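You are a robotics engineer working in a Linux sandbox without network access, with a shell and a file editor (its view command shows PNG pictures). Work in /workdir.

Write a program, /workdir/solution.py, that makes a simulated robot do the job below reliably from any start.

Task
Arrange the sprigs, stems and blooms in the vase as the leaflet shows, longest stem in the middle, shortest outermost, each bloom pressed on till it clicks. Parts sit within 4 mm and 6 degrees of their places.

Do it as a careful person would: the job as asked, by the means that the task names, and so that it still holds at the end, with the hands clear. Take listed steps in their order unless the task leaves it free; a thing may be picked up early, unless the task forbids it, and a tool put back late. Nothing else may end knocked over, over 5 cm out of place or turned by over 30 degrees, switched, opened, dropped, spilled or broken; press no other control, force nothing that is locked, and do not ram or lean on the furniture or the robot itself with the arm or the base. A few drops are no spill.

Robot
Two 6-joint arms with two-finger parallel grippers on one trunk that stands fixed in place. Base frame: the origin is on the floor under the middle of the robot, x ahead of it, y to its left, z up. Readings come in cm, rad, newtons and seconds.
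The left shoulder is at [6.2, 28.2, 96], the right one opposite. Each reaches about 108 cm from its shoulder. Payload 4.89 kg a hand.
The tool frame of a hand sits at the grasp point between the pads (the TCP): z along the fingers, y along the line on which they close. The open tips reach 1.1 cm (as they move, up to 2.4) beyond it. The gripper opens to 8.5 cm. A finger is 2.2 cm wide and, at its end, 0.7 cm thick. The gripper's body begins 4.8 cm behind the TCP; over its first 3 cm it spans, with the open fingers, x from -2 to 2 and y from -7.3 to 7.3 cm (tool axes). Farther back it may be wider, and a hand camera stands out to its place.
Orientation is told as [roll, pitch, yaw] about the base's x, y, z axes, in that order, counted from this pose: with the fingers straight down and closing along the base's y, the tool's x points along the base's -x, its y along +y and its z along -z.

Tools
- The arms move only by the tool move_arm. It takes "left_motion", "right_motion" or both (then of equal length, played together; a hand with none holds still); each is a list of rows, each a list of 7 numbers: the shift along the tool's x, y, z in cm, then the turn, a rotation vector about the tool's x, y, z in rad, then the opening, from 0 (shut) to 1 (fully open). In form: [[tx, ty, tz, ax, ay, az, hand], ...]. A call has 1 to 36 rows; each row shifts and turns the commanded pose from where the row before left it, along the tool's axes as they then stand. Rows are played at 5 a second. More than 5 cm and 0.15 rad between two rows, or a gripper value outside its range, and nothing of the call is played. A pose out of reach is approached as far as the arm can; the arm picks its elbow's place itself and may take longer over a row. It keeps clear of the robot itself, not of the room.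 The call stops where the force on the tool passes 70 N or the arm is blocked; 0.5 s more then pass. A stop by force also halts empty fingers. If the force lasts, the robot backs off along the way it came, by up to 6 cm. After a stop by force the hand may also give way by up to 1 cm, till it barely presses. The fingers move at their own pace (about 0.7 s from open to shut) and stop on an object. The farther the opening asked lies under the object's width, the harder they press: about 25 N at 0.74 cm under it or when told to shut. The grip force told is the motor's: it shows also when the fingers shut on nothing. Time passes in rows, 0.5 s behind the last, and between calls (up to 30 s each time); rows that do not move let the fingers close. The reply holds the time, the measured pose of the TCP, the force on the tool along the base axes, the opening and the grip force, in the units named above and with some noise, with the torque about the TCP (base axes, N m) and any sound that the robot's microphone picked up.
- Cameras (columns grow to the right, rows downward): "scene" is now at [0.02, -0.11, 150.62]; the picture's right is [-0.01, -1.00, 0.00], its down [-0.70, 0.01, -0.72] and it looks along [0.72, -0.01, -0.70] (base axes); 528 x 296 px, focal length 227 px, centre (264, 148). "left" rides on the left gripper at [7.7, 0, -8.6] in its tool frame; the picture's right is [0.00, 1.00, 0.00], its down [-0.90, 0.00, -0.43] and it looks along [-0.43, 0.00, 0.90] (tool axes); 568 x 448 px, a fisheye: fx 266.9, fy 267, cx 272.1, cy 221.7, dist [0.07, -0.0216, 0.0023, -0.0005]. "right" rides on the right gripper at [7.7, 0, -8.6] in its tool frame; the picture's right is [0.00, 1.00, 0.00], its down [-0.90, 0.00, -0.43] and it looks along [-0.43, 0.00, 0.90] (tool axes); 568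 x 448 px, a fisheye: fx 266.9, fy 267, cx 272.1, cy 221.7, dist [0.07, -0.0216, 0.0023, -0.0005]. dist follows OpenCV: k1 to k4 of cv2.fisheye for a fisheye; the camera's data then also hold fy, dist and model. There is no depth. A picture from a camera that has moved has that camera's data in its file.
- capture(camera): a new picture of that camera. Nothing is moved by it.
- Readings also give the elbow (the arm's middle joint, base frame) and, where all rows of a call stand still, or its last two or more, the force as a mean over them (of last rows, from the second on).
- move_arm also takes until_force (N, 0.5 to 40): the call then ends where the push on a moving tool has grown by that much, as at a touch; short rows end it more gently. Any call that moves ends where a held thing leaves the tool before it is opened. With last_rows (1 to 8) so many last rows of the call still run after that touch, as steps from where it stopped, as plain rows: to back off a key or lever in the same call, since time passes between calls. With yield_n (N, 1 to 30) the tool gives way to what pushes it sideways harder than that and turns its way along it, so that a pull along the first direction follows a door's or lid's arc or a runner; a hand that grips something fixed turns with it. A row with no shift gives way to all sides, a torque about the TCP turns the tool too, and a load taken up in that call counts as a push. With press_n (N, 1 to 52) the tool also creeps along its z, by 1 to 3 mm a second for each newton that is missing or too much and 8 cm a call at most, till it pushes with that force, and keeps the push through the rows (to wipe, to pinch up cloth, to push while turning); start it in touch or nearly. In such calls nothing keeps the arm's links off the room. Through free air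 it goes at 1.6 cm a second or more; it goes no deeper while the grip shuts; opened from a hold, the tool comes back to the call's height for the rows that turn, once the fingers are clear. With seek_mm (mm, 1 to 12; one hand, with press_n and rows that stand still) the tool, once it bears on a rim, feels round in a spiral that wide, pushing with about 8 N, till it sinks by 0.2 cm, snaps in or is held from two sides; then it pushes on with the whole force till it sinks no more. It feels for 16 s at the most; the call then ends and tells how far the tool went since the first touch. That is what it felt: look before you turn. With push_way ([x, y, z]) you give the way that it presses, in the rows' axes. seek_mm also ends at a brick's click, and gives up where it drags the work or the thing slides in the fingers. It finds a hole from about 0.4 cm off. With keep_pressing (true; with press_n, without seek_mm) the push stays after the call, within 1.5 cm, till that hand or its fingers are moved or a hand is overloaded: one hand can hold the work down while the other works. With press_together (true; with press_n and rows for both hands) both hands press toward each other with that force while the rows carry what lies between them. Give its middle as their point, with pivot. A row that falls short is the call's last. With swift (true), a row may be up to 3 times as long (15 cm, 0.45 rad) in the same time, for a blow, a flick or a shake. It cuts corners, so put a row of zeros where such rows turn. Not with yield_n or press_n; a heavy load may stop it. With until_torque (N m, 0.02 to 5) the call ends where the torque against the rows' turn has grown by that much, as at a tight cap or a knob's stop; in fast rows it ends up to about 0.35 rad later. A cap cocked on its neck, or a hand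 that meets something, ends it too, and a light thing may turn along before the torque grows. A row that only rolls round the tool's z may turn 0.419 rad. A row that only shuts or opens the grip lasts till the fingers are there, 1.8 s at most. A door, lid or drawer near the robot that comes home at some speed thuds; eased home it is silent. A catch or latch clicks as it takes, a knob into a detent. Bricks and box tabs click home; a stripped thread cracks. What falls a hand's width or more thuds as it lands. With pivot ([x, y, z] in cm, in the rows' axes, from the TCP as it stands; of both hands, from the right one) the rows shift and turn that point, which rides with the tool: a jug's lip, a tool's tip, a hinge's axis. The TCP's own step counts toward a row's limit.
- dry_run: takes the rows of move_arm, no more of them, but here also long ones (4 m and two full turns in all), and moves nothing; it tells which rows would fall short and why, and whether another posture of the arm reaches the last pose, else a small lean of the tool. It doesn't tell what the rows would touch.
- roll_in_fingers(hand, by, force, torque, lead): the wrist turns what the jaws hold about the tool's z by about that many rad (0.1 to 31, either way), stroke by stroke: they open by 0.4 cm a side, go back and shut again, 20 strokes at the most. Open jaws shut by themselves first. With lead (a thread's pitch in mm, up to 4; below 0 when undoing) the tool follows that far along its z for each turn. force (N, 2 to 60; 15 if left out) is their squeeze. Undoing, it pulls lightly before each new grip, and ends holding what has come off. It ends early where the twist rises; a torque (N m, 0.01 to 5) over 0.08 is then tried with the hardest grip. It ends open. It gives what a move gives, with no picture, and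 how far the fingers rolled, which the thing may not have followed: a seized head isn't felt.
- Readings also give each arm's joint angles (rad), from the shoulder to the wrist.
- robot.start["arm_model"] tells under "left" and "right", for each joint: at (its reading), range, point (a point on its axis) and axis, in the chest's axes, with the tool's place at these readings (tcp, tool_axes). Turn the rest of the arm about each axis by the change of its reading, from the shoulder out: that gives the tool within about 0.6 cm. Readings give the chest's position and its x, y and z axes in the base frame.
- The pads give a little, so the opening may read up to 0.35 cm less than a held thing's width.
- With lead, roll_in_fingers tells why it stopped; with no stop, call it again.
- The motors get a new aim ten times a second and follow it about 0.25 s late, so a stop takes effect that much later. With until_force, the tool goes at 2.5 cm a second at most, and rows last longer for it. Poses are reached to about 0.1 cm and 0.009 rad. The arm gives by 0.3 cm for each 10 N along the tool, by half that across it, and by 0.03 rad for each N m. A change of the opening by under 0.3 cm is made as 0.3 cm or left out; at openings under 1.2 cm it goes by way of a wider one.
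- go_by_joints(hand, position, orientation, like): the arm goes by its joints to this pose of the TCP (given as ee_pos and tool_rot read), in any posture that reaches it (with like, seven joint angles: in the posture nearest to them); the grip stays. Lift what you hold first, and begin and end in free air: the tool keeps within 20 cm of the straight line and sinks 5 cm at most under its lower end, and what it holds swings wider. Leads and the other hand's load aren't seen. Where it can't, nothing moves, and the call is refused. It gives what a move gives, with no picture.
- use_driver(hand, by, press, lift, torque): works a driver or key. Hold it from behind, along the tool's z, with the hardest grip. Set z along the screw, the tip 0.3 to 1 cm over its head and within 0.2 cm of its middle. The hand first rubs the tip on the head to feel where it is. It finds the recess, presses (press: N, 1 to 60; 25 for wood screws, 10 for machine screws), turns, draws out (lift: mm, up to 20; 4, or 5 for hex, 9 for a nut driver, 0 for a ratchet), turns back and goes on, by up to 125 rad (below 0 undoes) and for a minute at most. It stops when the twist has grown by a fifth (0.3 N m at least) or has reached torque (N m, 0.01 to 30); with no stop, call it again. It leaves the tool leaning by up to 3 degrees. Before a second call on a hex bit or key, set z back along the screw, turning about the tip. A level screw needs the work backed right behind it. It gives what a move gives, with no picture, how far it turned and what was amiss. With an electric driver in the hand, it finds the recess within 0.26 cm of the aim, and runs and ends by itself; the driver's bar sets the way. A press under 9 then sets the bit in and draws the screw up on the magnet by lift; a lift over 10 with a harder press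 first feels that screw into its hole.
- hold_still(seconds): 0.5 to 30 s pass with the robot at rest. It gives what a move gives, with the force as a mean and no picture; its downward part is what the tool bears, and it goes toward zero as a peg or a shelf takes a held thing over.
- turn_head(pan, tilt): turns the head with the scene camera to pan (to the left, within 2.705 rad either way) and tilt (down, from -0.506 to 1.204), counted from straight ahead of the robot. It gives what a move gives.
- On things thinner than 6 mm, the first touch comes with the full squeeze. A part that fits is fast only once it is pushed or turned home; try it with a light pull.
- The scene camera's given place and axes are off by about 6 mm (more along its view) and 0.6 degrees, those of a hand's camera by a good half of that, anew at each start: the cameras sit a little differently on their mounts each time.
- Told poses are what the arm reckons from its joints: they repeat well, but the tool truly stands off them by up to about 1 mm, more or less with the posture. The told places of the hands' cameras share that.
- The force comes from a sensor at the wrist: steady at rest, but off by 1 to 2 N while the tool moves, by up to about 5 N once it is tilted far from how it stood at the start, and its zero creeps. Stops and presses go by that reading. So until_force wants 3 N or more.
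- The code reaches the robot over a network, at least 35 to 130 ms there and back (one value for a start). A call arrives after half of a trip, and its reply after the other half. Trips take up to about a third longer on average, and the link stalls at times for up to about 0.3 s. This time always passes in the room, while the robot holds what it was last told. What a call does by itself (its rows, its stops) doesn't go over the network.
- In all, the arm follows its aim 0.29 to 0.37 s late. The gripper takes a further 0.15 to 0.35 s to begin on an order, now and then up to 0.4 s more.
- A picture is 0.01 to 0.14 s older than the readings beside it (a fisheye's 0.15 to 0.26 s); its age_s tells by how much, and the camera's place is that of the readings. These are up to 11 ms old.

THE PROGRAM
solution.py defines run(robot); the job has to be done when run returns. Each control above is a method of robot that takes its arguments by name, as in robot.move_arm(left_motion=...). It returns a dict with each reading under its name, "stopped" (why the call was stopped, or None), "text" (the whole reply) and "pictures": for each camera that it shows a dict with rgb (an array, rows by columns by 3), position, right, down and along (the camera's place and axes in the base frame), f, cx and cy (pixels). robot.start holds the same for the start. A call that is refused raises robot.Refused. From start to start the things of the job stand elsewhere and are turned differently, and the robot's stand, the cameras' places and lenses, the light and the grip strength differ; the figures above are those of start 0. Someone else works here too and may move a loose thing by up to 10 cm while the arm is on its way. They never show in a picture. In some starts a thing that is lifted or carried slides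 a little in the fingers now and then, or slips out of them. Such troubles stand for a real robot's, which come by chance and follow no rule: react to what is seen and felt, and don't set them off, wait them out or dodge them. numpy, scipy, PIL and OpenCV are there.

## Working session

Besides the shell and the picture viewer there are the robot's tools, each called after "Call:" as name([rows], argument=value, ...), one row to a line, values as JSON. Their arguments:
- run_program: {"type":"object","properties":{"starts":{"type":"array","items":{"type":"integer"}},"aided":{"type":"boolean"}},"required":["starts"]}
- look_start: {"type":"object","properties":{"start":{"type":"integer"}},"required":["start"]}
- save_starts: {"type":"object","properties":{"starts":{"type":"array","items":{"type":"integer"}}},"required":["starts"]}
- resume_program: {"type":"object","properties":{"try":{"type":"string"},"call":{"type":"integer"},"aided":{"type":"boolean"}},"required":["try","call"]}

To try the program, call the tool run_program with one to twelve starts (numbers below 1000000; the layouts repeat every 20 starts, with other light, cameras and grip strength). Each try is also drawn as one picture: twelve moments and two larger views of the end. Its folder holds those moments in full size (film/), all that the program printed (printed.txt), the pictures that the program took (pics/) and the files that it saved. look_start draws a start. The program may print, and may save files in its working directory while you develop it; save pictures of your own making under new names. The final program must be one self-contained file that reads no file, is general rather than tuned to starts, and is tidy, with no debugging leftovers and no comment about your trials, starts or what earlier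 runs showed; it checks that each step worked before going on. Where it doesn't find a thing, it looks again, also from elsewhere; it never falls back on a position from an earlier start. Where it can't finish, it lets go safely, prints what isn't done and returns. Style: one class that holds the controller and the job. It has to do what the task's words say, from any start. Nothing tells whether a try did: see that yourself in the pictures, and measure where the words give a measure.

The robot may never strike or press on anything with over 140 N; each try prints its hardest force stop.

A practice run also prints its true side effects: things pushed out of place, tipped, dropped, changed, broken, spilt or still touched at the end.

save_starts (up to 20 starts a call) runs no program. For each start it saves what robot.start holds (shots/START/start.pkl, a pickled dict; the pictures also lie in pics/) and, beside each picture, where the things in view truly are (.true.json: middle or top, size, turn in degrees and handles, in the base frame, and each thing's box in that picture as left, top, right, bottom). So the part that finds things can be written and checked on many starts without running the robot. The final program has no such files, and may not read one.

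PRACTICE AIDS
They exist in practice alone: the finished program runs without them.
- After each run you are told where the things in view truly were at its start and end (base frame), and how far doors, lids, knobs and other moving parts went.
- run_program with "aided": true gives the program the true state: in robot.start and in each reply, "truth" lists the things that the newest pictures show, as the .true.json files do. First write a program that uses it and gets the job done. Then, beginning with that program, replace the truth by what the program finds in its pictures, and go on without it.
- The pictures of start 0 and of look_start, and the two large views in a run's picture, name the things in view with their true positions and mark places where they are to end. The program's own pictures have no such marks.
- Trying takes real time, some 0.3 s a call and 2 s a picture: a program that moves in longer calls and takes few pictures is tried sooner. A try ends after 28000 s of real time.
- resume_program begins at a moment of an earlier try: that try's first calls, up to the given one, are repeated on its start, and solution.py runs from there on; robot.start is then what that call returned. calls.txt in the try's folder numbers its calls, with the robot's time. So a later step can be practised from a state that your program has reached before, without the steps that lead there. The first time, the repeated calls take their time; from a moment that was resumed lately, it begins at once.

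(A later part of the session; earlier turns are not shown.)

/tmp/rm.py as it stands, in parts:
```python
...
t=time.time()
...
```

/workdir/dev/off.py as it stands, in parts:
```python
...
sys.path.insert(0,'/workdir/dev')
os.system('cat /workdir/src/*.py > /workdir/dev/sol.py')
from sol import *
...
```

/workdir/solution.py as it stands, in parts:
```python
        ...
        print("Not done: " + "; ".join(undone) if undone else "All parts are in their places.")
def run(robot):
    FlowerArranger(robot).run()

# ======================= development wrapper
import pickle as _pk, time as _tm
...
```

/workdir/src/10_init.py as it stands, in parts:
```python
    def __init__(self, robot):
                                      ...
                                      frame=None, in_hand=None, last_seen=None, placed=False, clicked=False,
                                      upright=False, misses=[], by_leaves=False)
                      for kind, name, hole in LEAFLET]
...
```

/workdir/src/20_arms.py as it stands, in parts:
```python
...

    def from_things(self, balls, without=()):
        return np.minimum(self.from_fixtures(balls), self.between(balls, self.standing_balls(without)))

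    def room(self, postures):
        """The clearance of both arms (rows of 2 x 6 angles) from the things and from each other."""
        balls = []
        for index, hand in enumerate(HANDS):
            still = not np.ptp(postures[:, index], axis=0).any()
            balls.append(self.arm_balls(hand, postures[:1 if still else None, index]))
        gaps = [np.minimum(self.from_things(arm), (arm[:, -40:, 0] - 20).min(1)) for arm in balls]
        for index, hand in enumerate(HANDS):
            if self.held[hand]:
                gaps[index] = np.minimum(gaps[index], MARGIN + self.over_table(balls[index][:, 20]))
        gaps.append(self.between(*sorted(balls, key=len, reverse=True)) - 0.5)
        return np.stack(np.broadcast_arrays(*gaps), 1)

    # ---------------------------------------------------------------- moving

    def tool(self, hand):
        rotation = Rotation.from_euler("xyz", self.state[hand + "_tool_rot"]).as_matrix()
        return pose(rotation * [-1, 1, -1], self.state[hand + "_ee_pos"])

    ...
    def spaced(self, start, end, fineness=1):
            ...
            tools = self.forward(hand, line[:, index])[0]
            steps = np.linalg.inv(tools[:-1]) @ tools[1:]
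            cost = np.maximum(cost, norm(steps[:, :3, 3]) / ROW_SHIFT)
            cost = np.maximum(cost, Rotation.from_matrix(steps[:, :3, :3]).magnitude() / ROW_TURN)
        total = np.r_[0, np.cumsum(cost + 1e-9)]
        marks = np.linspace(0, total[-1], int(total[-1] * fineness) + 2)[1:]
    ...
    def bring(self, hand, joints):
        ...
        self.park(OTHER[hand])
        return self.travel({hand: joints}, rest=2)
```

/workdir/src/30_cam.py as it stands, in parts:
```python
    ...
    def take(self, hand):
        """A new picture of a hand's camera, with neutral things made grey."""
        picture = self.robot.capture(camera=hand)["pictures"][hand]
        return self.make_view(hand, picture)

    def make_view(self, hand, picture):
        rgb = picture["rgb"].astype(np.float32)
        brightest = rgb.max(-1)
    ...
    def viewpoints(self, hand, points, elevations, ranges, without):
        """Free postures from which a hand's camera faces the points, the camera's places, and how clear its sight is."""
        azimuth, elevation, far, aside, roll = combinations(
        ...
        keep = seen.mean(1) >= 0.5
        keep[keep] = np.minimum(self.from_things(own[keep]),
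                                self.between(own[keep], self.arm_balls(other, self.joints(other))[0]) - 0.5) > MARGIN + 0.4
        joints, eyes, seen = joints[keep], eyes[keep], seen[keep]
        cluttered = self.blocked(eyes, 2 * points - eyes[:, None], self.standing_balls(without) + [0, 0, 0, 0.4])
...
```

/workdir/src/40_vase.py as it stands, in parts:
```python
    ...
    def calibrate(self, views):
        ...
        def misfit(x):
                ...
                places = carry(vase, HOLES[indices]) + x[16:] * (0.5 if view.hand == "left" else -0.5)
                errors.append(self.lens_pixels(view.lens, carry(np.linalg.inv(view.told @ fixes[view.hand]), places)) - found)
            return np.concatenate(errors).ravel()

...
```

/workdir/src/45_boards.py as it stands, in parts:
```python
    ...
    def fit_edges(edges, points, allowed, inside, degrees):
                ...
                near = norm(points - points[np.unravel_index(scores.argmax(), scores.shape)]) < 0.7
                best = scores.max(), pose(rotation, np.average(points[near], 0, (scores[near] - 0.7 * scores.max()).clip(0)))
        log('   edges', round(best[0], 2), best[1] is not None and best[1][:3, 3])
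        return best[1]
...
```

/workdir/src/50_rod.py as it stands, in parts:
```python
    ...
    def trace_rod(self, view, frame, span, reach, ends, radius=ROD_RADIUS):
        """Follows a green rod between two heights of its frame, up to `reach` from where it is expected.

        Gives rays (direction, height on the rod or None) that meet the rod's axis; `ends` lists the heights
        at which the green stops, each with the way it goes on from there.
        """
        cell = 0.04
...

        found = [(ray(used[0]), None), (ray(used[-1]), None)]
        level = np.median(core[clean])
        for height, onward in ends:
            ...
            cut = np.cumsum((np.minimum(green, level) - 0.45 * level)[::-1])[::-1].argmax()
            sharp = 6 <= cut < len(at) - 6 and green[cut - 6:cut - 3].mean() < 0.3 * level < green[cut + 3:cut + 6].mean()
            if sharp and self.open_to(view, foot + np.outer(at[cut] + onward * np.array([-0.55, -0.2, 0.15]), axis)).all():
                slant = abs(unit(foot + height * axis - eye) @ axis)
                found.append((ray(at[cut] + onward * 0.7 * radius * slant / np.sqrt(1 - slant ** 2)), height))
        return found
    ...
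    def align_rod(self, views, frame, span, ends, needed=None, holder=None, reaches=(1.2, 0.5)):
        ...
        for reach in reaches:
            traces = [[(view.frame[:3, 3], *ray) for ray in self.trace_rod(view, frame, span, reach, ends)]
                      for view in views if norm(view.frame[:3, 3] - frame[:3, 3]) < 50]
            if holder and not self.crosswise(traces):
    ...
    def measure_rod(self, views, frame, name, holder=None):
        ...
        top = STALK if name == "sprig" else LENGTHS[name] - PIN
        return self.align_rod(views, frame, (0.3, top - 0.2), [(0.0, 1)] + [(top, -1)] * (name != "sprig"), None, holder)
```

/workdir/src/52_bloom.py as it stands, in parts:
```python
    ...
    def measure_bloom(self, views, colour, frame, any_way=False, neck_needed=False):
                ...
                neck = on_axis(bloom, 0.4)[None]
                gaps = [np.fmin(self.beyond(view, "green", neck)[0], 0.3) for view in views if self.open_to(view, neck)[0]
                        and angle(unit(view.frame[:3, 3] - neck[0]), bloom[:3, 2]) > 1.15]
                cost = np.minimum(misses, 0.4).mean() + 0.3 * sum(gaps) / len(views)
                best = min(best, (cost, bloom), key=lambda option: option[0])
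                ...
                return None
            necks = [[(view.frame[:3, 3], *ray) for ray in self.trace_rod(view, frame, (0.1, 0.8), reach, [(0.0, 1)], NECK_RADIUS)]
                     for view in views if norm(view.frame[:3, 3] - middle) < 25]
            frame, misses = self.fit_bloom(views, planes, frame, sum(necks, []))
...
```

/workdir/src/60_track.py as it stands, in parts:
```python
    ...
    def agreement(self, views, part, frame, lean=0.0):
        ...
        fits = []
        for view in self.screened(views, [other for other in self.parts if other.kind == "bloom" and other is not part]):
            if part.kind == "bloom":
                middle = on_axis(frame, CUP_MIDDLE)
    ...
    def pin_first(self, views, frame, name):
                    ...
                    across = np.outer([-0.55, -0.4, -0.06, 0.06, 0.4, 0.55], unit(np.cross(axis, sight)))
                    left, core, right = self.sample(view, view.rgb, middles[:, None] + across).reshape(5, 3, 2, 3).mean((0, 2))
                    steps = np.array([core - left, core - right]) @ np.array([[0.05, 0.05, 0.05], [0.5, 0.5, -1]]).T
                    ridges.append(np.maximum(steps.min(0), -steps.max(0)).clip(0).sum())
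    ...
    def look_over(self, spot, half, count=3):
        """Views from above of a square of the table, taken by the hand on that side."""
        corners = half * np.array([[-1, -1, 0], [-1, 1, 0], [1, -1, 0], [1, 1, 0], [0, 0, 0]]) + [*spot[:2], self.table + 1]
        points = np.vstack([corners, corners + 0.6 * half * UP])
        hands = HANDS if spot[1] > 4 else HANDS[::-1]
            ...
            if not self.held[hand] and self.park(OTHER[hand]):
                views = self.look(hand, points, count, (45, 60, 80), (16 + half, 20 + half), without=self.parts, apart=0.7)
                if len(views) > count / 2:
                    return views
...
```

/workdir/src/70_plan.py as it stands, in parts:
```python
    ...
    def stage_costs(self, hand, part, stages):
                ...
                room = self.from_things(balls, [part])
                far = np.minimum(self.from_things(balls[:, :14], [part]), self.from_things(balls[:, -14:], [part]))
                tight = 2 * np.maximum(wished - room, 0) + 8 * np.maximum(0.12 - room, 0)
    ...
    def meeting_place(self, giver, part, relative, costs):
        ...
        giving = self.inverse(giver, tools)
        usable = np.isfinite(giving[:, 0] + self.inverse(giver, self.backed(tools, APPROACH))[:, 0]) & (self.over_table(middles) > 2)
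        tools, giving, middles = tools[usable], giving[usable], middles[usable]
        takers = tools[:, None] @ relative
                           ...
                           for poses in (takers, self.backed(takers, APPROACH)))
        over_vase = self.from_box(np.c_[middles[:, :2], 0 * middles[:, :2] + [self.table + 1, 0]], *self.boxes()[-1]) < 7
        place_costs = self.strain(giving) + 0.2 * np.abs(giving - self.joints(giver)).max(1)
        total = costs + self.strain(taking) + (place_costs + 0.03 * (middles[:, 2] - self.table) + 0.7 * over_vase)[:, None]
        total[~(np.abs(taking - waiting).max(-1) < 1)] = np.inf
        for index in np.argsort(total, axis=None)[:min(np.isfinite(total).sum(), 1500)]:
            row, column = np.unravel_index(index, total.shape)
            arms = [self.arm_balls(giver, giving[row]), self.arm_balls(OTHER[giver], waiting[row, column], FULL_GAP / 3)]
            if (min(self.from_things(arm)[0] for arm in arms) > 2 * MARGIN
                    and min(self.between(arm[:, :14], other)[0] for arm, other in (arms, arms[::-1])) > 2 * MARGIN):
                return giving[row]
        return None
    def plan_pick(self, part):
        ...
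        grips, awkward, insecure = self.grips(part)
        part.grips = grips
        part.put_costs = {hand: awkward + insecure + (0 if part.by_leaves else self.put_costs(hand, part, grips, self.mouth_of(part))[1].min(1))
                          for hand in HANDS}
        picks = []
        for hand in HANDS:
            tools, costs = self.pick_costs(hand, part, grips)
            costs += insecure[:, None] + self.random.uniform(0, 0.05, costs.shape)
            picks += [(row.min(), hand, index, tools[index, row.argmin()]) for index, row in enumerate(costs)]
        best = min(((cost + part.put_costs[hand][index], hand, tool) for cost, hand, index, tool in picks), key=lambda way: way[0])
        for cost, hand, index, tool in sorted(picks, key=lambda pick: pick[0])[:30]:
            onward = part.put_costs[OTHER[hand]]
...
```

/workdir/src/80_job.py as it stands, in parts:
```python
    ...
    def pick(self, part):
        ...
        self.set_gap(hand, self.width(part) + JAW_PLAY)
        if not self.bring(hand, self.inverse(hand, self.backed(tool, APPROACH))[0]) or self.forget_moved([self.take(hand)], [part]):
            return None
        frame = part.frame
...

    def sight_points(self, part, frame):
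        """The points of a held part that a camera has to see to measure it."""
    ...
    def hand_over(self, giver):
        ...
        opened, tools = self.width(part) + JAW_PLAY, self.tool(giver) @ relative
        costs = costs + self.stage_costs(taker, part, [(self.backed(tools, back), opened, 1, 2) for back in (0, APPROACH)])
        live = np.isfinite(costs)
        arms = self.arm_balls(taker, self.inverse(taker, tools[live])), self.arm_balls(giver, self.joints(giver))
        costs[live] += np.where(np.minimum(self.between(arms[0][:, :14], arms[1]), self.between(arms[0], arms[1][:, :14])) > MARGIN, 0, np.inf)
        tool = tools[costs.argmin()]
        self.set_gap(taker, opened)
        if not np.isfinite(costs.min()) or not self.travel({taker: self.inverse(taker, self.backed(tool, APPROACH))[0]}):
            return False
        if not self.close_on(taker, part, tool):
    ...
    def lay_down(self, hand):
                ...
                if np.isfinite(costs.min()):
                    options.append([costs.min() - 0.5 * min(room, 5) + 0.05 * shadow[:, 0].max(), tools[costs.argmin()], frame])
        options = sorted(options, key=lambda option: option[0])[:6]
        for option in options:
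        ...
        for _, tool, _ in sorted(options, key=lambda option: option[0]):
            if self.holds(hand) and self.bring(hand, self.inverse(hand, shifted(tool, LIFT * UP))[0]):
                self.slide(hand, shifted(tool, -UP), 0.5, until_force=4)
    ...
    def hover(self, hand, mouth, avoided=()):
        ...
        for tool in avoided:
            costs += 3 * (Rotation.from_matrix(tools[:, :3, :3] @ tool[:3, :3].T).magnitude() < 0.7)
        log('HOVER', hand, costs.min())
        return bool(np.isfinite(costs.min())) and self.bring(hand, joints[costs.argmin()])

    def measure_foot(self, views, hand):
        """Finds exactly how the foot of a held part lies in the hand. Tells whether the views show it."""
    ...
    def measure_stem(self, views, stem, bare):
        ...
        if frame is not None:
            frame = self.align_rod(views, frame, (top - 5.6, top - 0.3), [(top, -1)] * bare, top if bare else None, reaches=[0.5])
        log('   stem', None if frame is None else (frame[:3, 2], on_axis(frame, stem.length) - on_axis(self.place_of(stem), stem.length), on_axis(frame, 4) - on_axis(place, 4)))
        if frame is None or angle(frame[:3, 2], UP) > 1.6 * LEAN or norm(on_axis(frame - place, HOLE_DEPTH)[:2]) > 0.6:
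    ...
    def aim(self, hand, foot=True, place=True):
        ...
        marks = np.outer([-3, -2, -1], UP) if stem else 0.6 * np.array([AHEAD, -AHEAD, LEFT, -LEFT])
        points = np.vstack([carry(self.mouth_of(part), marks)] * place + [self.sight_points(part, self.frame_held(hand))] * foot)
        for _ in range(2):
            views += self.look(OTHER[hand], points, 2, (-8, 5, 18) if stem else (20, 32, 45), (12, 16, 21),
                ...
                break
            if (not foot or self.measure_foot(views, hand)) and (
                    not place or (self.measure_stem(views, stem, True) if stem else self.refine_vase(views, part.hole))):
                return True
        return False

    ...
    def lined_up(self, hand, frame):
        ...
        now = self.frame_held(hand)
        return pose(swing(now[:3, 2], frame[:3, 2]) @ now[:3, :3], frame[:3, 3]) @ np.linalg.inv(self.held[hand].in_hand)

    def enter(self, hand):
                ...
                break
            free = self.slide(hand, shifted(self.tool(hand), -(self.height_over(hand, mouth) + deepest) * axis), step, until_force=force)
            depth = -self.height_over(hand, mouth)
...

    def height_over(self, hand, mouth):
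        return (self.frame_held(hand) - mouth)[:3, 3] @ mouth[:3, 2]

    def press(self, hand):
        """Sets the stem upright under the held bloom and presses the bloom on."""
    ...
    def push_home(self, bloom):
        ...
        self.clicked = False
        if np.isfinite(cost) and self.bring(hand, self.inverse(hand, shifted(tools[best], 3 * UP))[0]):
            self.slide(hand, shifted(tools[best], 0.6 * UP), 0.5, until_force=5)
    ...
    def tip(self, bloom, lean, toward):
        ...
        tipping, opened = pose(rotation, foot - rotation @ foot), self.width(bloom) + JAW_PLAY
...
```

```bash
cd /workdir && python3 - <<'EOF'
import sys; sys.path.insert(0,'dev')
from ed import *
# ---- arms
method('20','room','''
    def room(self, postures):
        """The clearance of both arms (rows of 2 x 6 angles) from the things and from each other.

        The hands also have to stay ahead of the trunk, and what they hold over the table.
        """
        arms, gaps = [], []
        for index, hand in enumerate(HANDS):
            still = not np.ptp(postures[:, index], axis=0).any()
            arm = self.arm_balls(hand, postures[:1 if still else None, index])
            gap = np.minimum(self.from_things(arm), arm[:, LINKS.stop:, 0].min(1) - 20)
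            if self.held[hand]:
                gap = np.minimum(gap, MARGIN + self.over_table(arm[:, LINKS.stop + 6]))
            arms.append(arm)
            gaps.append(gap)
        gaps.append(self.between(*sorted(arms, key=len, reverse=True)) - 0.5)
        return np.stack(np.broadcast_arrays(*gaps), 1)
''')
sub('20','''            steps = np.linalg.inv(tools[:-1]) @ tools[1:]
            cost = np.maximum(cost, norm(steps[:, :3, 3]) / ROW_SHIFT)
            cost = np.maximum(cost, Rotation.from_matrix(steps[:, :3, :3]).magnitude() / ROW_TURN)
''','''            cost = np.maximum(cost, norm(np.diff(tools[:, :3, 3], axis=0)) / ROW_SHIFT)
            cost = np.maximum(cost, turn_between(tools[:-1], tools[1:]) / ROW_TURN)
''','''    def from_things(self, balls, without=()):
''','''    def links_apart(self, arm, other):
        """The least distance between the links of either arm and all of the other one."""
        return np.minimum(self.between(arm[:, LINKS], other), self.between(arm, other[:, LINKS]))

    def from_things(self, balls, without=()):
''')
# ---- cameras
sub('30','''        picture = self.robot.capture(camera=hand)["pictures"][hand]
        return self.make_view(hand, picture)

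    def make_view(self, hand, picture):
''','''        return self.make_view(hand, self.robot.capture(camera=hand)["pictures"][hand])

    def make_view(self, hand, picture):
        """A picture with neutral things made grey, its camera's frame, and the balls that block its sight."""
''','''"""A new picture of a hand's camera, with neutral things made grey."""''','''"""A new view of a hand's camera."""''',
'''"""Free postures from which a hand's camera faces the points, the camera's places, and how clear its sight is."""''',
'''"""Free postures in which a hand's camera faces the points, its places there, and how clear its sight is."""''',
'''        keep[keep] = np.minimum(self.from_things(own[keep]),
                                self.between(own[keep], self.arm_balls(other, self.joints(other))[0]) - 0.5) > MARGIN + 0.4
''','''        from_other = self.between(own[keep], self.arm_balls(other, self.joints(other))[0]) - 0.5
        keep[keep] = np.minimum(self.from_things(own[keep]), from_other) > MARGIN + 0.4
''')
sub('40','''                errors.append(self.lens_pixels(view.lens, carry(np.linalg.inv(view.told @ fixes[view.hand]), places)) - found)
''','''                errors.append(self.pixels(changed(view, frame=view.told @ fixes[view.hand]), places) - found)
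''')
sub('45','''                best = scores.max(), pose(rotation, np.average(points[near], 0, (scores[near] - 0.7 * scores.max()).clip(0)))
''','''                weights = (scores[near] - 0.7 * scores.max()).clip(0)
                best = scores.max(), pose(rotation, np.average(points[near], 0, weights))
''')
sub('50','''            sharp = 6 <= cut < len(at) - 6 and green[cut - 6:cut - 3].mean() < 0.3 * level < green[cut + 3:cut + 6].mean()
            if sharp and self.open_to(view, foot + np.outer(at[cut] + onward * np.array([-0.55, -0.2, 0.15]), axis)).all():
''','''            if not 6 <= cut < len(at) - 6:
                continue
            sharp = green[cut - 6:cut - 3].mean() < 0.3 * level < green[cut + 3:cut + 6].mean()
            if sharp and self.open_to(view, on_axis(frame, at[cut] + onward * np.array([-0.55, -0.2, 0.15]))).all():
''','''        return self.align_rod(views, frame, (0.3, top - 0.2), [(0.0, 1)] + [(top, -1)] * (name != "sprig"), None, holder)
''','''        ends = [(0.0, 1)] if name == "sprig" else [(0.0, 1), (top, -1)]
        return self.align_rod(views, frame, (0.3, top - 0.2), ends, holder=holder)
''','''        """Follows a green rod between two heights of its frame, up to `reach` from where it is expected.

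        Gives rays (direction, height on the rod or None) that meet the rod's axis; `ends` lists the heights
        at which the green stops, each with the way it goes on from there.
''','''        """Follows a green rod between two heights of its frame, up to `reach` from where it is expected.

        Gives rays (eye, direction, height on the rod or None) that meet the rod's axis; `ends` lists the heights
        at which the green stops, each with the way it goes on from there.
''','''        found = [(ray(used[0]), None), (ray(used[-1]), None)]
''','''        found = [(eye, ray(used[0]), None), (eye, ray(used[-1]), None)]
''','''found.append((ray(at[cut] + onward * 0.7 * radius * slant / np.sqrt(1 - slant ** 2)), height))''',
'''found.append((eye, ray(at[cut] + onward * 0.7 * radius * slant / np.sqrt(1 - slant ** 2)), height))''',
'''            traces = [[(view.frame[:3, 3], *ray) for ray in self.trace_rod(view, frame, span, reach, ends)]
''','''            traces = [self.trace_rod(view, frame, span, reach, ends)
''')
sub('52','''                gaps = [np.fmin(self.beyond(view, "green", neck)[0], 0.3) for view in views if self.open_to(view, neck)[0]
                        and angle(unit(view.frame[:3, 3] - neck[0]), bloom[:3, 2]) > 1.15]
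''','''                gaps = [np.fmin(self.beyond(view, "green", neck)[0], 0.3) for view in views
                        if self.open_to(view, neck)[0] and angle(unit(view.frame[:3, 3] - neck[0]), bloom[:3, 2]) > 1.15]
'''.replace('view.frame[:3, 3] - neck[0]), bloom[:3, 2]) > 1.15]','view.frame[:3, 3] - neck), bloom[:3, 2]) > 1.15]'),
'''            necks = [[(view.frame[:3, 3], *ray) for ray in self.trace_rod(view, frame, (0.1, 0.8), reach, [(0.0, 1)], NECK_RADIUS)]
''','''            necks = [self.trace_rod(view, frame, (0.1, 0.8), reach, [(0.0, 1)], NECK_RADIUS)
''')
sub('60','''        for view in self.screened(views, [other for other in self.parts if other.kind == "bloom" and other is not part]):
''','''        blooms = [other for other in self.parts if other.kind == "bloom" and other is not part]
        for view in self.screened(views, blooms):
''','''                    left, core, right = self.sample(view, view.rgb, middles[:, None] + across).reshape(5, 3, 2, 3).mean((0, 2))
''','''                    patch = self.sample(view, view.rgb, middles[:, None] + across)
                    left, core, right = patch.reshape(5, 3, 2, 3).mean((0, 2))
''','''        corners = half * np.array([[-1, -1, 0], [-1, 1, 0], [1, -1, 0], [1, 1, 0], [0, 0, 0]]) + [*spot[:2], self.table + 1]
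''','''        square = np.array([[-1, -1, 0], [-1, 1, 0], [1, -1, 0], [1, 1, 0], [0, 0, 0]])
        corners = half * square + [*spot[:2], self.table + 1]
''','''                views = self.look(hand, points, count, (45, 60, 80), (16 + half, 20 + half), without=self.parts, apart=0.7)
''','''                ranges = 16 + half, 20 + half
                views = self.look(hand, points, count, (45, 60, 80), ranges, without=self.parts, apart=0.7)
''')
sub('70','''self.from_things(balls[:, :14], [part]), self.from_things(balls[:, -14:], [part])''','''self.from_things(balls[:, LINKS], [part]), self.from_things(balls[:, BODY], [part])''',
'''        usable = np.isfinite(giving[:, 0] + self.inverse(giver, self.backed(tools, APPROACH))[:, 0]) & (self.over_table(middles) > 2)
''','''        leaving = self.inverse(giver, self.backed(tools, APPROACH))
        usable = np.isfinite(giving[:, 0] + leaving[:, 0]) & (self.over_table(middles) > 2)
''','''        over_vase = self.from_box(np.c_[middles[:, :2], 0 * middles[:, :2] + [self.table + 1, 0]], *self.boxes()[-1]) < 7
        place_costs = self.strain(giving) + 0.2 * np.abs(giving - self.joints(giver)).max(1)
        total = costs + self.strain(taking) + (place_costs + 0.03 * (middles[:, 2] - self.table) + 0.7 * over_vase)[:, None]
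''','''        shadows = np.c_[middles[:, :2], np.tile([self.table + 1, 0], (len(middles), 1))]
        over_vase = self.from_box(shadows, *self.boxes()[-1]) < 7
        place_costs = self.strain(giving) + 0.2 * np.abs(giving - self.joints(giver)).max(1)
        place_costs += 0.03 * (middles[:, 2] - self.table) + 0.7 * over_vase
        total = costs + self.strain(taking) + place_costs[:, None]
''','''            arms = [self.arm_balls(giver, giving[row]), self.arm_balls(OTHER[giver], waiting[row, column], FULL_GAP / 3)]
            if (min(self.from_things(arm)[0] for arm in arms) > 2 * MARGIN
                    and min(self.between(arm[:, :14], other)[0] for arm, other in (arms, arms[::-1])) > 2 * MARGIN):
''','''            arms = self.arm_balls(giver, giving[row]), self.arm_balls(OTHER[giver], waiting[row, column], FULL_GAP / 3)
            if all(self.from_things(arm)[0] > 2 * MARGIN for arm in arms) and self.links_apart(*arms)[0] > 2 * MARGIN:
''','''        part.grips = grips
        part.put_costs = {hand: awkward + insecure + (0 if part.by_leaves else self.put_costs(hand, part, grips, self.mouth_of(part))[1].min(1))
                          for hand in HANDS}
        picks = []
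        for hand in HANDS:
''','''        part.grips, part.put_costs, picks = grips, {}, []
        for hand in HANDS:
            part.put_costs[hand] = awkward + insecure
            if not part.by_leaves:
                part.put_costs[hand] += self.put_costs(hand, part, grips, self.mouth_of(part))[1].min(1)
''','''        best = min(((cost + part.put_costs[hand][index], hand, tool) for cost, hand, index, tool in picks), key=lambda way: way[0])
''','''        direct = [(cost + part.put_costs[hand][index], hand, tool) for cost, hand, index, tool in picks]
        best = min(direct, key=lambda way: way[0])
''')
sub('10','''upright=False, misses=[], by_leaves=False)''','''upright=False, misses=[], by_leaves=False, grips=None, put_costs=None)''')
# ---- job
sub('80','''        if not self.bring(hand, self.inverse(hand, self.backed(tool, APPROACH))[0]) or self.forget_moved([self.take(hand)], [part]):
''','''        if not self.bring_to(hand, self.backed(tool, APPROACH)) or self.forget_moved([self.take(hand)], [part]):
''','''        costs = costs + self.stage_costs(taker, part, [(self.backed(tools, back), opened, 1, 2) for back in (0, APPROACH)])
''','''        stages = [(self.backed(tools, back), opened, 1, 2) for back in (0, APPROACH)]
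        costs = costs + self.stage_costs(taker, part, stages)
''','''        costs[live] += np.where(np.minimum(self.between(arms[0][:, :14], arms[1]), self.between(arms[0], arms[1][:, :14])) > MARGIN, 0, np.inf)
        tool = tools[costs.argmin()]
        self.set_gap(taker, opened)
        if not np.isfinite(costs.min()) or not self.travel({taker: self.inverse(taker, self.backed(tool, APPROACH))[0]}):
''','''        costs[live] += np.where(self.links_apart(*arms) > MARGIN, 0, np.inf)
        tool = tools[costs.argmin()]
        waiting = self.inverse(taker, self.backed(tool, APPROACH))[0]
        self.set_gap(taker, opened)
        if not np.isfinite(costs.min()) or not self.travel({taker: waiting}):
''','''                    options.append([costs.min() - 0.5 * min(room, 5) + 0.05 * shadow[:, 0].max(), tools[costs.argmin()], frame])
''','''                    cost = costs.min() - 0.5 * min(room, 5) + 0.05 * shadow[:, 0].max()
                    options.append([cost, tools[costs.argmin()], frame])
''','''self.bring(hand, self.inverse(hand, shifted(tool, LIFT * UP))[0])''','''self.bring_to(hand, shifted(tool, LIFT * UP))''',
'''            costs += 3 * (Rotation.from_matrix(tools[:, :3, :3] @ tool[:3, :3].T).magnitude() < 0.7)
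''','''            costs += 3 * (turn_between(tools, tool) < 0.7)
''','''            frame = self.align_rod(views, frame, (top - 5.6, top - 0.3), [(top, -1)] * bare, top if bare else None, reaches=[0.5])
''','''            ends, needed = ([(top, -1)], top) if bare else ([], None)
            frame = self.align_rod(views, frame, (top - 5.6, top - 0.3), ends, needed, reaches=[0.5])
''','''        points = np.vstack([carry(self.mouth_of(part), marks)] * place + [self.sight_points(part, self.frame_held(hand))] * foot)
''','''        points = np.vstack([carry(self.mouth_of(part), marks)] * place + [self.foot_points(hand)] * foot)
''','''            if (not foot or self.measure_foot(views, hand)) and (
                    not place or (self.measure_stem(views, stem, True) if stem else self.refine_vase(views, part.hole))):
                return True
''','''            if foot and not self.measure_foot(views, hand):
                continue
            if not place or (self.measure_stem(views, stem, True) if stem else self.refine_vase(views, part.hole)):
                return True
''','''        return pose(swing(now[:3, 2], frame[:3, 2]) @ now[:3, :3], frame[:3, 3]) @ np.linalg.inv(self.held[hand].in_hand)
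''','''        goal = pose(swing(now[:3, 2], frame[:3, 2]) @ now[:3, :3], frame[:3, 3])
        return goal @ np.linalg.inv(self.held[hand].in_hand)
''','''self.bring(hand, self.inverse(hand, shifted(tools[best], 3 * UP))[0])''','''self.bring_to(hand, shifted(tools[best], 3 * UP))''',
'''        stages = [(self.backed(poses, back), opened, 0.1, 0.7) for poses in (tools, tipping @ tools) for back in (0, APPROACH)]
''','''        stages = [(self.backed(poses, back), opened, 0.1, 0.7)
                  for poses in (tools, tipping @ tools) for back in (0, APPROACH)]
''','''        if (np.isfinite(cost) and self.bring(hand, self.inverse(hand, self.backed(tool, APPROACH))[0])
                and self.close_on(hand, bloom, tool)):
''','''        if np.isfinite(cost) and self.bring_to(hand, self.backed(tool, APPROACH)) and self.close_on(hand, bloom, tool):
''','''        start = shifted(tool, -NUDGE_RUN * way)
        if self.bring(hand, self.inverse(hand, start)[0]) and''','''        start = shifted(tool, -NUDGE_RUN * way)
        if self.bring_to(hand, start) and''')
method('80','sight_points','')
sub('80','''    def measure_foot(self''','''    def foot_points(self, hand):
        """The points of a held part that a camera has to see to measure its foot."""
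        top = {"sprig": STALK, "stem": 6.0, "bloom": 1.0}[self.held[hand].kind]
        return on_axis(self.frame_held(hand), np.linspace(0, top, 5))

    def measure_foot(self''')
sub('20','''        return self.travel({hand: joints}, rest=2)
''','''        return self.travel({hand: joints}, rest=2)

    def bring_to(self, hand, tool):
        return self.bring(hand, self.inverse(hand, tool)[0])
''')
method('80','enter','''
    def move_to_height(self, hand, mouth, height, step, **options):
        """Moves a held part along a mouth's axis till its foot is so high over it. Tells whether the way was free."""
        goal = shifted(self.tool(hand), (height - self.height_over(hand, mouth)) * mouth[:3, 2])
        return self.slide(hand, goal, step, **options)

    def enter(self, hand):
        """Lowers a part into its hole or onto its pin, feeling round if it meets the rim. Tells whether it is in."""
        part = self.held[hand]
        if part.kind == "bloom":
            stem = self.stem_of(part)
            mouth = stem.frame @ pose(position=stem.length * UP)
            spacing, step, deepest, force = 0.13, 0.08, 1.15, TOUCH_FORCE
        else:
            mouth = self.mouth_of(part)
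            spacing, step, deepest, force = 0.2, 0.15, 0.9, ROD_FORCE
        tool, axis = self.lined_up(hand, mouth), mouth[:3, 2]
        _, cost = self.put_costs(hand, part, part.in_hand[None], tool @ part.in_hand, 1)
        if angle(self.frame_held(hand)[:3, 2], axis) > 0.25 or not np.isfinite(cost.min()):
            return False
        self.park(OTHER[hand])
        if not self.holds(hand) or not self.slide(hand, shifted(tool, HOVER * axis), 0.7):
            return False
        offsets = np.vstack([np.zeros(3), turn(np.outer([0, 3, 1, 4, 2, 5], np.pi / 3 * UP))[:, :, 0]]) * spacing
        for offset in offsets:
            if not self.settle(hand, shifted(tool, offset + 0.35 * axis), part.in_hand[:3, 3]):
                break
            free = self.move_to_height(hand, mouth, -deepest, step, until_force=force)
            depth = -self.height_over(hand, mouth)
            log('   ENTER', offset, free, round(depth, 2))
            if not self.holds(hand):
                return False
            if part.kind == "bloom" and not free and depth > 0.33:
                return True
            if part.kind != "bloom" and depth > 0.5:
                self.move_to_height(hand, mouth, -STROKES[part.kind], 0.3, until_force=force)
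                if self.height_over(hand, mouth) < -1.6:
                    return True
            self.move_to_height(hand, mouth, 0.35, 0.4)
            if depth > 0.5:
                break
        self.slide(hand, shifted(self.tool(hand), HOVER * axis), 0.7)
        return False
''')
method('80','height_over','')
sub('80','''    def move_to_height(''','''    def height_over(self, hand, mouth):
        return (self.frame_held(hand) - mouth)[:3, 3] @ mouth[:3, 2]

    def move_to_height(''')
EOF
awk 'length>120 && !/log\(/ {print FILENAME": "FNR": "$0}' src/*.py; grep -n "between(" src/*.py | grep links_apart
```

```text
(no output)
```

```bash
cd /workdir && cat > dev/final.py <<'EOF'
import glob,re,ast
s=''.join(open(f).read() for f in sorted(glob.glob('/workdir/src/*.py')))
s=''.join(l for l in s.splitlines(True) if not re.match(r'\s*(for part in parts: )?log\(',l))
assert not re.search(r'(?<![\w.])log\(',s)
s=re.sub(r'\n+def run\(robot\):','\n\n\ndef run(robot):',s)
s=re.sub(r'\n{3,}(    )',r'\n\n\1',s)
s=re.sub(r'([^\n])\n(    # -{20})',r'\1\n\n\2',s)
ast.parse(s); open('/workdir/solution.py','w').write(s.rstrip()+'\n'); print(s.count('\n'),'lines; longest',max(map(len,s.split('\n'))))
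EOF
python3 dev/final.py; python3 -m pyflakes solution.py 2>&1 | head; python3 -m pycodestyle --max-line-length=120 solution.py 2>&1 | head; for f in $(grep -oP "    def \K\w+" solution.py); do c=$(grep -cP "\b$f\b" solution.py); [ $c -lt 2 ] && echo unused $f; done; for c in $(grep -oP "\b[A-Z_]{3,}\b" solution.py | sort -u); do n=$(grep -oP "\b$c\b" solution.py | wc -l); [ $n -lt 2 ] && echo once $c; done; cat dev/rm.py | head -40
```

```text
1973 lines; longest 120
python3.13: No module named pyflakes
python3.13: No module named pycodestyle
unused __init__
once BORDER_CONSTANT
once BORDER_REPLICATE
once INTER_LINEAR
once TCP
once TM_CCOEFF_NORMED
# rm.py SETNUM... : whole job on the kinematic mock, parts as detected in the survey set
import sys; sys.path.insert(0,'/workdir/dev')
from off import *
import sol, mock
V='v' in sys.argv
sol.log=lambda *a: print(*a) if V or a[0] in('PLAN','HOVER') and 'q' not in sys.argv else None
for d in SETS:
    if d[-2:] not in sys.argv[1:]: continue
    n=int(d[-2:]); old,g=dataset(d); vs=g['calib']+g['survey']
    m=mock.Mock(n,FlowerArranger); job=FlowerArranger(m)
    job.vase,job.table,job.lens_fix=old.vase,old.table,old.lens_fix
    f=f'/tmp/p_{d}.pkl'
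    if not os.path.exists(f):
        job.spot_boards(vs); job.spot_leaflet(vs); job.identify(vs+sum([v for k,v in g.items() if isinstance(k,tuple)],[]))
        pickle.dump((job.boards,job.leaflet,[p.frame for p in job.parts]),open(f,'wb'))
    job.boards,job.leaflet,fr=pickle.load(open(f,'rb')); job.unexplored=0
    for p,F in zip(job.parts,fr): p.frame=F
    job.measure=lambda v,p,F:F if len(v)>1 else None
    job.measure_bloom=lambda v,c,F,**k:F
    job.align_rod=lambda v,F,*a,**k:F if len(v)>1 else None; sol.tr=lambda *a:''; job.stand_up=lambda *a:False
    job.refine_vase=lambda *a:True
    job.agreement=lambda *a:1.0
    job.fingers_on=lambda *a:True
    job.search=lambda *a:print('SEARCH')
    job.make_view=lambda hand,pic:SimpleNamespace(frame=job.tool(hand)@job.mount[hand],screens=np.zeros((0,4)))
    mv=m.move_arm
    def move(**kw):
        r=mv(**kw)
        for h in HANDS:
            if h+'_motion' in kw:
                if job.held[h] and job.opening[h]==0: r[h+'_finger_gap']=job.width(job.held[h])
                if kw.get('until_force')==TOUCH_FORCE and job.held[h] and job.held[h].kind=='bloom': r['stopped']='x'
        if kw.get('until_force')==PRESS_FORCE: r['text']='heard: snap'
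        return r
    m.move_arm=move
    for name in ('route','hand_over','aim','aim_apart','enter','meeting_place','lay_down'):
        def wrap(f=getattr(job,name),name=name):
            def w(*a,**k):
                t=time.time(); r=f(*a,**k); job.cnt[name]=job.cnt.get(name,0)+1
                if r is None or r is False: job.cnt[name+'_FAIL']=job.cnt.get(name+'_FAIL',0)+1
```

```bash
cd /workdir && (time python3 dev/rm.py 27 30 q) 2>&1 | tail -32 | cut -c1-200
```

```text
===== 016_start27 vase [78.64  7.08] 137
sprig   True cpu 3 sim 34 {'route': 5, 'aim': 1, 'enter': 1}
sprig   True cpu 2 sim 32 {'route': 5, 'aim': 1, 'enter': 1}
sprig   True cpu 3 sim 38 {'route': 6, 'aim': 1, 'enter': 1}
short   True cpu 4 sim 36 {'route': 5, 'aim': 1, 'enter': 1}
short   True cpu 7 sim 55 {'route': 12, 'meeting_place': 1, 'hand_over': 1, 'route_FAIL': 2, 'aim': 1, 'enter': 1}
pink    True cpu 2 sim 35 {'route': 5, 'aim': 1, 'enter': 1}
red     True cpu 2 sim 40 {'route': 5, 'aim': 1, 'enter': 1}
medium  True cpu 5 sim 67 {'route': 11, 'meeting_place': 1, 'hand_over': 1, 'aim': 1, 'enter': 1}
medium  True cpu 5 sim 61 {'route': 12, 'meeting_place': 1, 'hand_over': 1, 'route_FAIL': 1, 'aim': 1, 'enter': 1}
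yellow  True cpu 2 sim 41 {'route': 6, 'aim': 1, 'enter': 1}
purple  True cpu 3 sim 43 {'route': 7, 'route_FAIL': 1, 'aim': 1, 'enter': 1}
long    True cpu 3 sim 38 {'route': 6, 'aim': 1, 'enter': 1}
orange  True cpu 2 sim 38 {'route': 5, 'aim': 1, 'enter': 1}
===== 016_start30 vase [72.3  13.96] -154
sprig   True cpu 3 sim 34 {'route': 5, 'aim': 1, 'enter': 1}
sprig   True cpu 2 sim 41 {'route': 6, 'aim': 1, 'enter': 1}
sprig   True cpu 10 sim 61 {'route': 17, 'route_FAIL': 8, 'aim': 3, 'aim_FAIL': 1, 'aim_apart': 1, 'enter': 1}
short   True cpu 5 sim 58 {'route': 11, 'meeting_place': 1, 'hand_over': 1, 'route_FAIL': 1, 'aim': 1, 'enter': 1}
short   True cpu 7 sim 65 {'route': 12, 'meeting_place': 1, 'hand_over': 1, 'route_FAIL': 1, 'aim': 1, 'enter': 1}
pink    True cpu 2 sim 41 {'route': 6, 'aim': 1, 'enter': 1}
red     True cpu 3 sim 43 {'route': 5, 'aim': 1, 'enter': 1}
medium  True cpu 4 sim 57 {'route': 10, 'meeting_place': 1, 'hand_over': 1, 'aim': 1, 'enter': 1}
medium not detected
yellow  True cpu 2 sim 41 {'route': 6, 'aim': 1, 'enter': 1}
purple  True cpu 2 sim 38 {'route': 6, 'aim': 1, 'enter': 1}
long    True cpu 4 sim 63 {'route': 11, 'meeting_place': 1, 'hand_over': 1, 'aim': 1, 'enter': 1}
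orange  True cpu 2 sim 54 {'route': 6, 'aim': 1, 'enter': 1}

real	1m33.423s
user	1m32.487s
sys	0m0.961s
```

```bash
cd /workdir && cat > /tmp/v10.py <<'EOF'
import sys; sys.path.insert(0,'/workdir/dev')
from off import *
# replay of the exploration's perception on recorded pictures
for run in ('025_start46','025_start54'):
    d='/workdir/runs/'+run
    jobs=sorted(glob.glob(d+'/job*.pkl')); old=loaded(jobs[0]); n=int(jobs[0][-7:-4])
    job=job_for(int(run[-2:])); fs=[f for f in sorted(glob.glob(d+'/c[0-9]*.pkl')) if int(f[-7:-4])<=n]
    views=[view_of(job,f,fix=False) for f in fs]
    job.vase=views[1].vase; job.table=job.vase[2,3]-6.5
    print(job.calibrate(views[1:9]), np.abs(job.vase-old.vase).max())
    for v in views: v.frame=v.told@job.lens_fix[v.hand]
    print(job.spot_boards(views[1:]),job.spot_leaflet(views[1:]),job.identify(views[1:]))
    for p in job.parts:
        print(p.name, None if p.frame is None else round(min(np.abs(p.frame-q.frame)[:3,2:].max() for q in old.parts),2),end='; ')
    print()
EOF
python3 /tmp/v10.py; python3 dev/ln.py 27 | head -8 | cut -c1-200
```

```text
True 3.514749380428839e-08
True True []
sprig 0.0; sprig 0.02; sprig 0.0; short 0.04; short 0.0; pink 0.0; red 0.0; medium 0.02; medium 0.0; yellow 0.0; purple 0.0; long 0.03; orange 0.0; 
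True 8.951307961524435e-08
True True []
sprig 0.0; sprig 0.0; sprig 0.0; short 0.0; short 0.0; pink 0.0; red 0.0; medium 0.02; medium 0.0; yellow 0.0; purple 0.0; long 0.0; orange 0.0; 
27 [221, 223] pink run [-0.25  0.53] rod [-0.25  0.53] cup [-0.21  0.43  0.15] true None
27 [232, 234] pink run [-0.05 -0.18] rod [-0.05 -0.18] cup [ 0.09 -0.12 -0.22] true None
27 [261, 263] red run [-0.23  0.36] rod [-0.23  0.36] cup [-1.21 -0.75 -0.06] true None
27 [273, 275] red run [ 0.03 -0.16] rod [ 0.04 -0.17] cup [ 0.09 -0.18  0.05] true None
27 [372, 374] yellow run [-0.28  0.12] rod [-0.28  0.12] cup [-0.07  0.35 -0.18] true None
27 [382, 384] yellow run [ 0.17 -0.09] rod [ 0.17 -0.1 ] cup [ 0.18 -0.17  0.07] true None
27 [409, 411] purple run [0.14 0.35] rod [0.15 0.35] cup [0.01 0.41 0.07] true None
27 [424, 426] purple run [-0.18 -0.28] rod [-0.18 -0.28] cup [-0.13 -0.24  0.11] true NoneTraceback (most recent call last):
  File "/workdir/dev/ln.py", line 45, in <module>
    print(s,use,name,'run',None if lean is None else lean[:2],'rod',rod,'cup',cup,'true',true_lean(views,job,bloom),flush=True)
    ~~~~~^^^^^^^^^^^^^^^^^^^^^^^^^^^^^^^^^^^^^^^^^^^^^^^^^^^^^^^^^^^^^^^^^^^^^^^^^^^^^^^^^^^^^^^^^^^^^^^^^^^^^^^^^^^^^^^^^^^^^^
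BrokenPipeError: [Errno 32] Broken pipe
Exception ignored on flushing sys.stdout:
BrokenPipeError: [Errno 32] Broken pipe
```

```bash
cd /workdir && cp -r src /tmp/src_026 && dev/build.sh dev/dbg.py dev/t2.py; df -h /workdir | tail -1
```

```text
/dev/vda        252G  8.6G   73G  11% /
```

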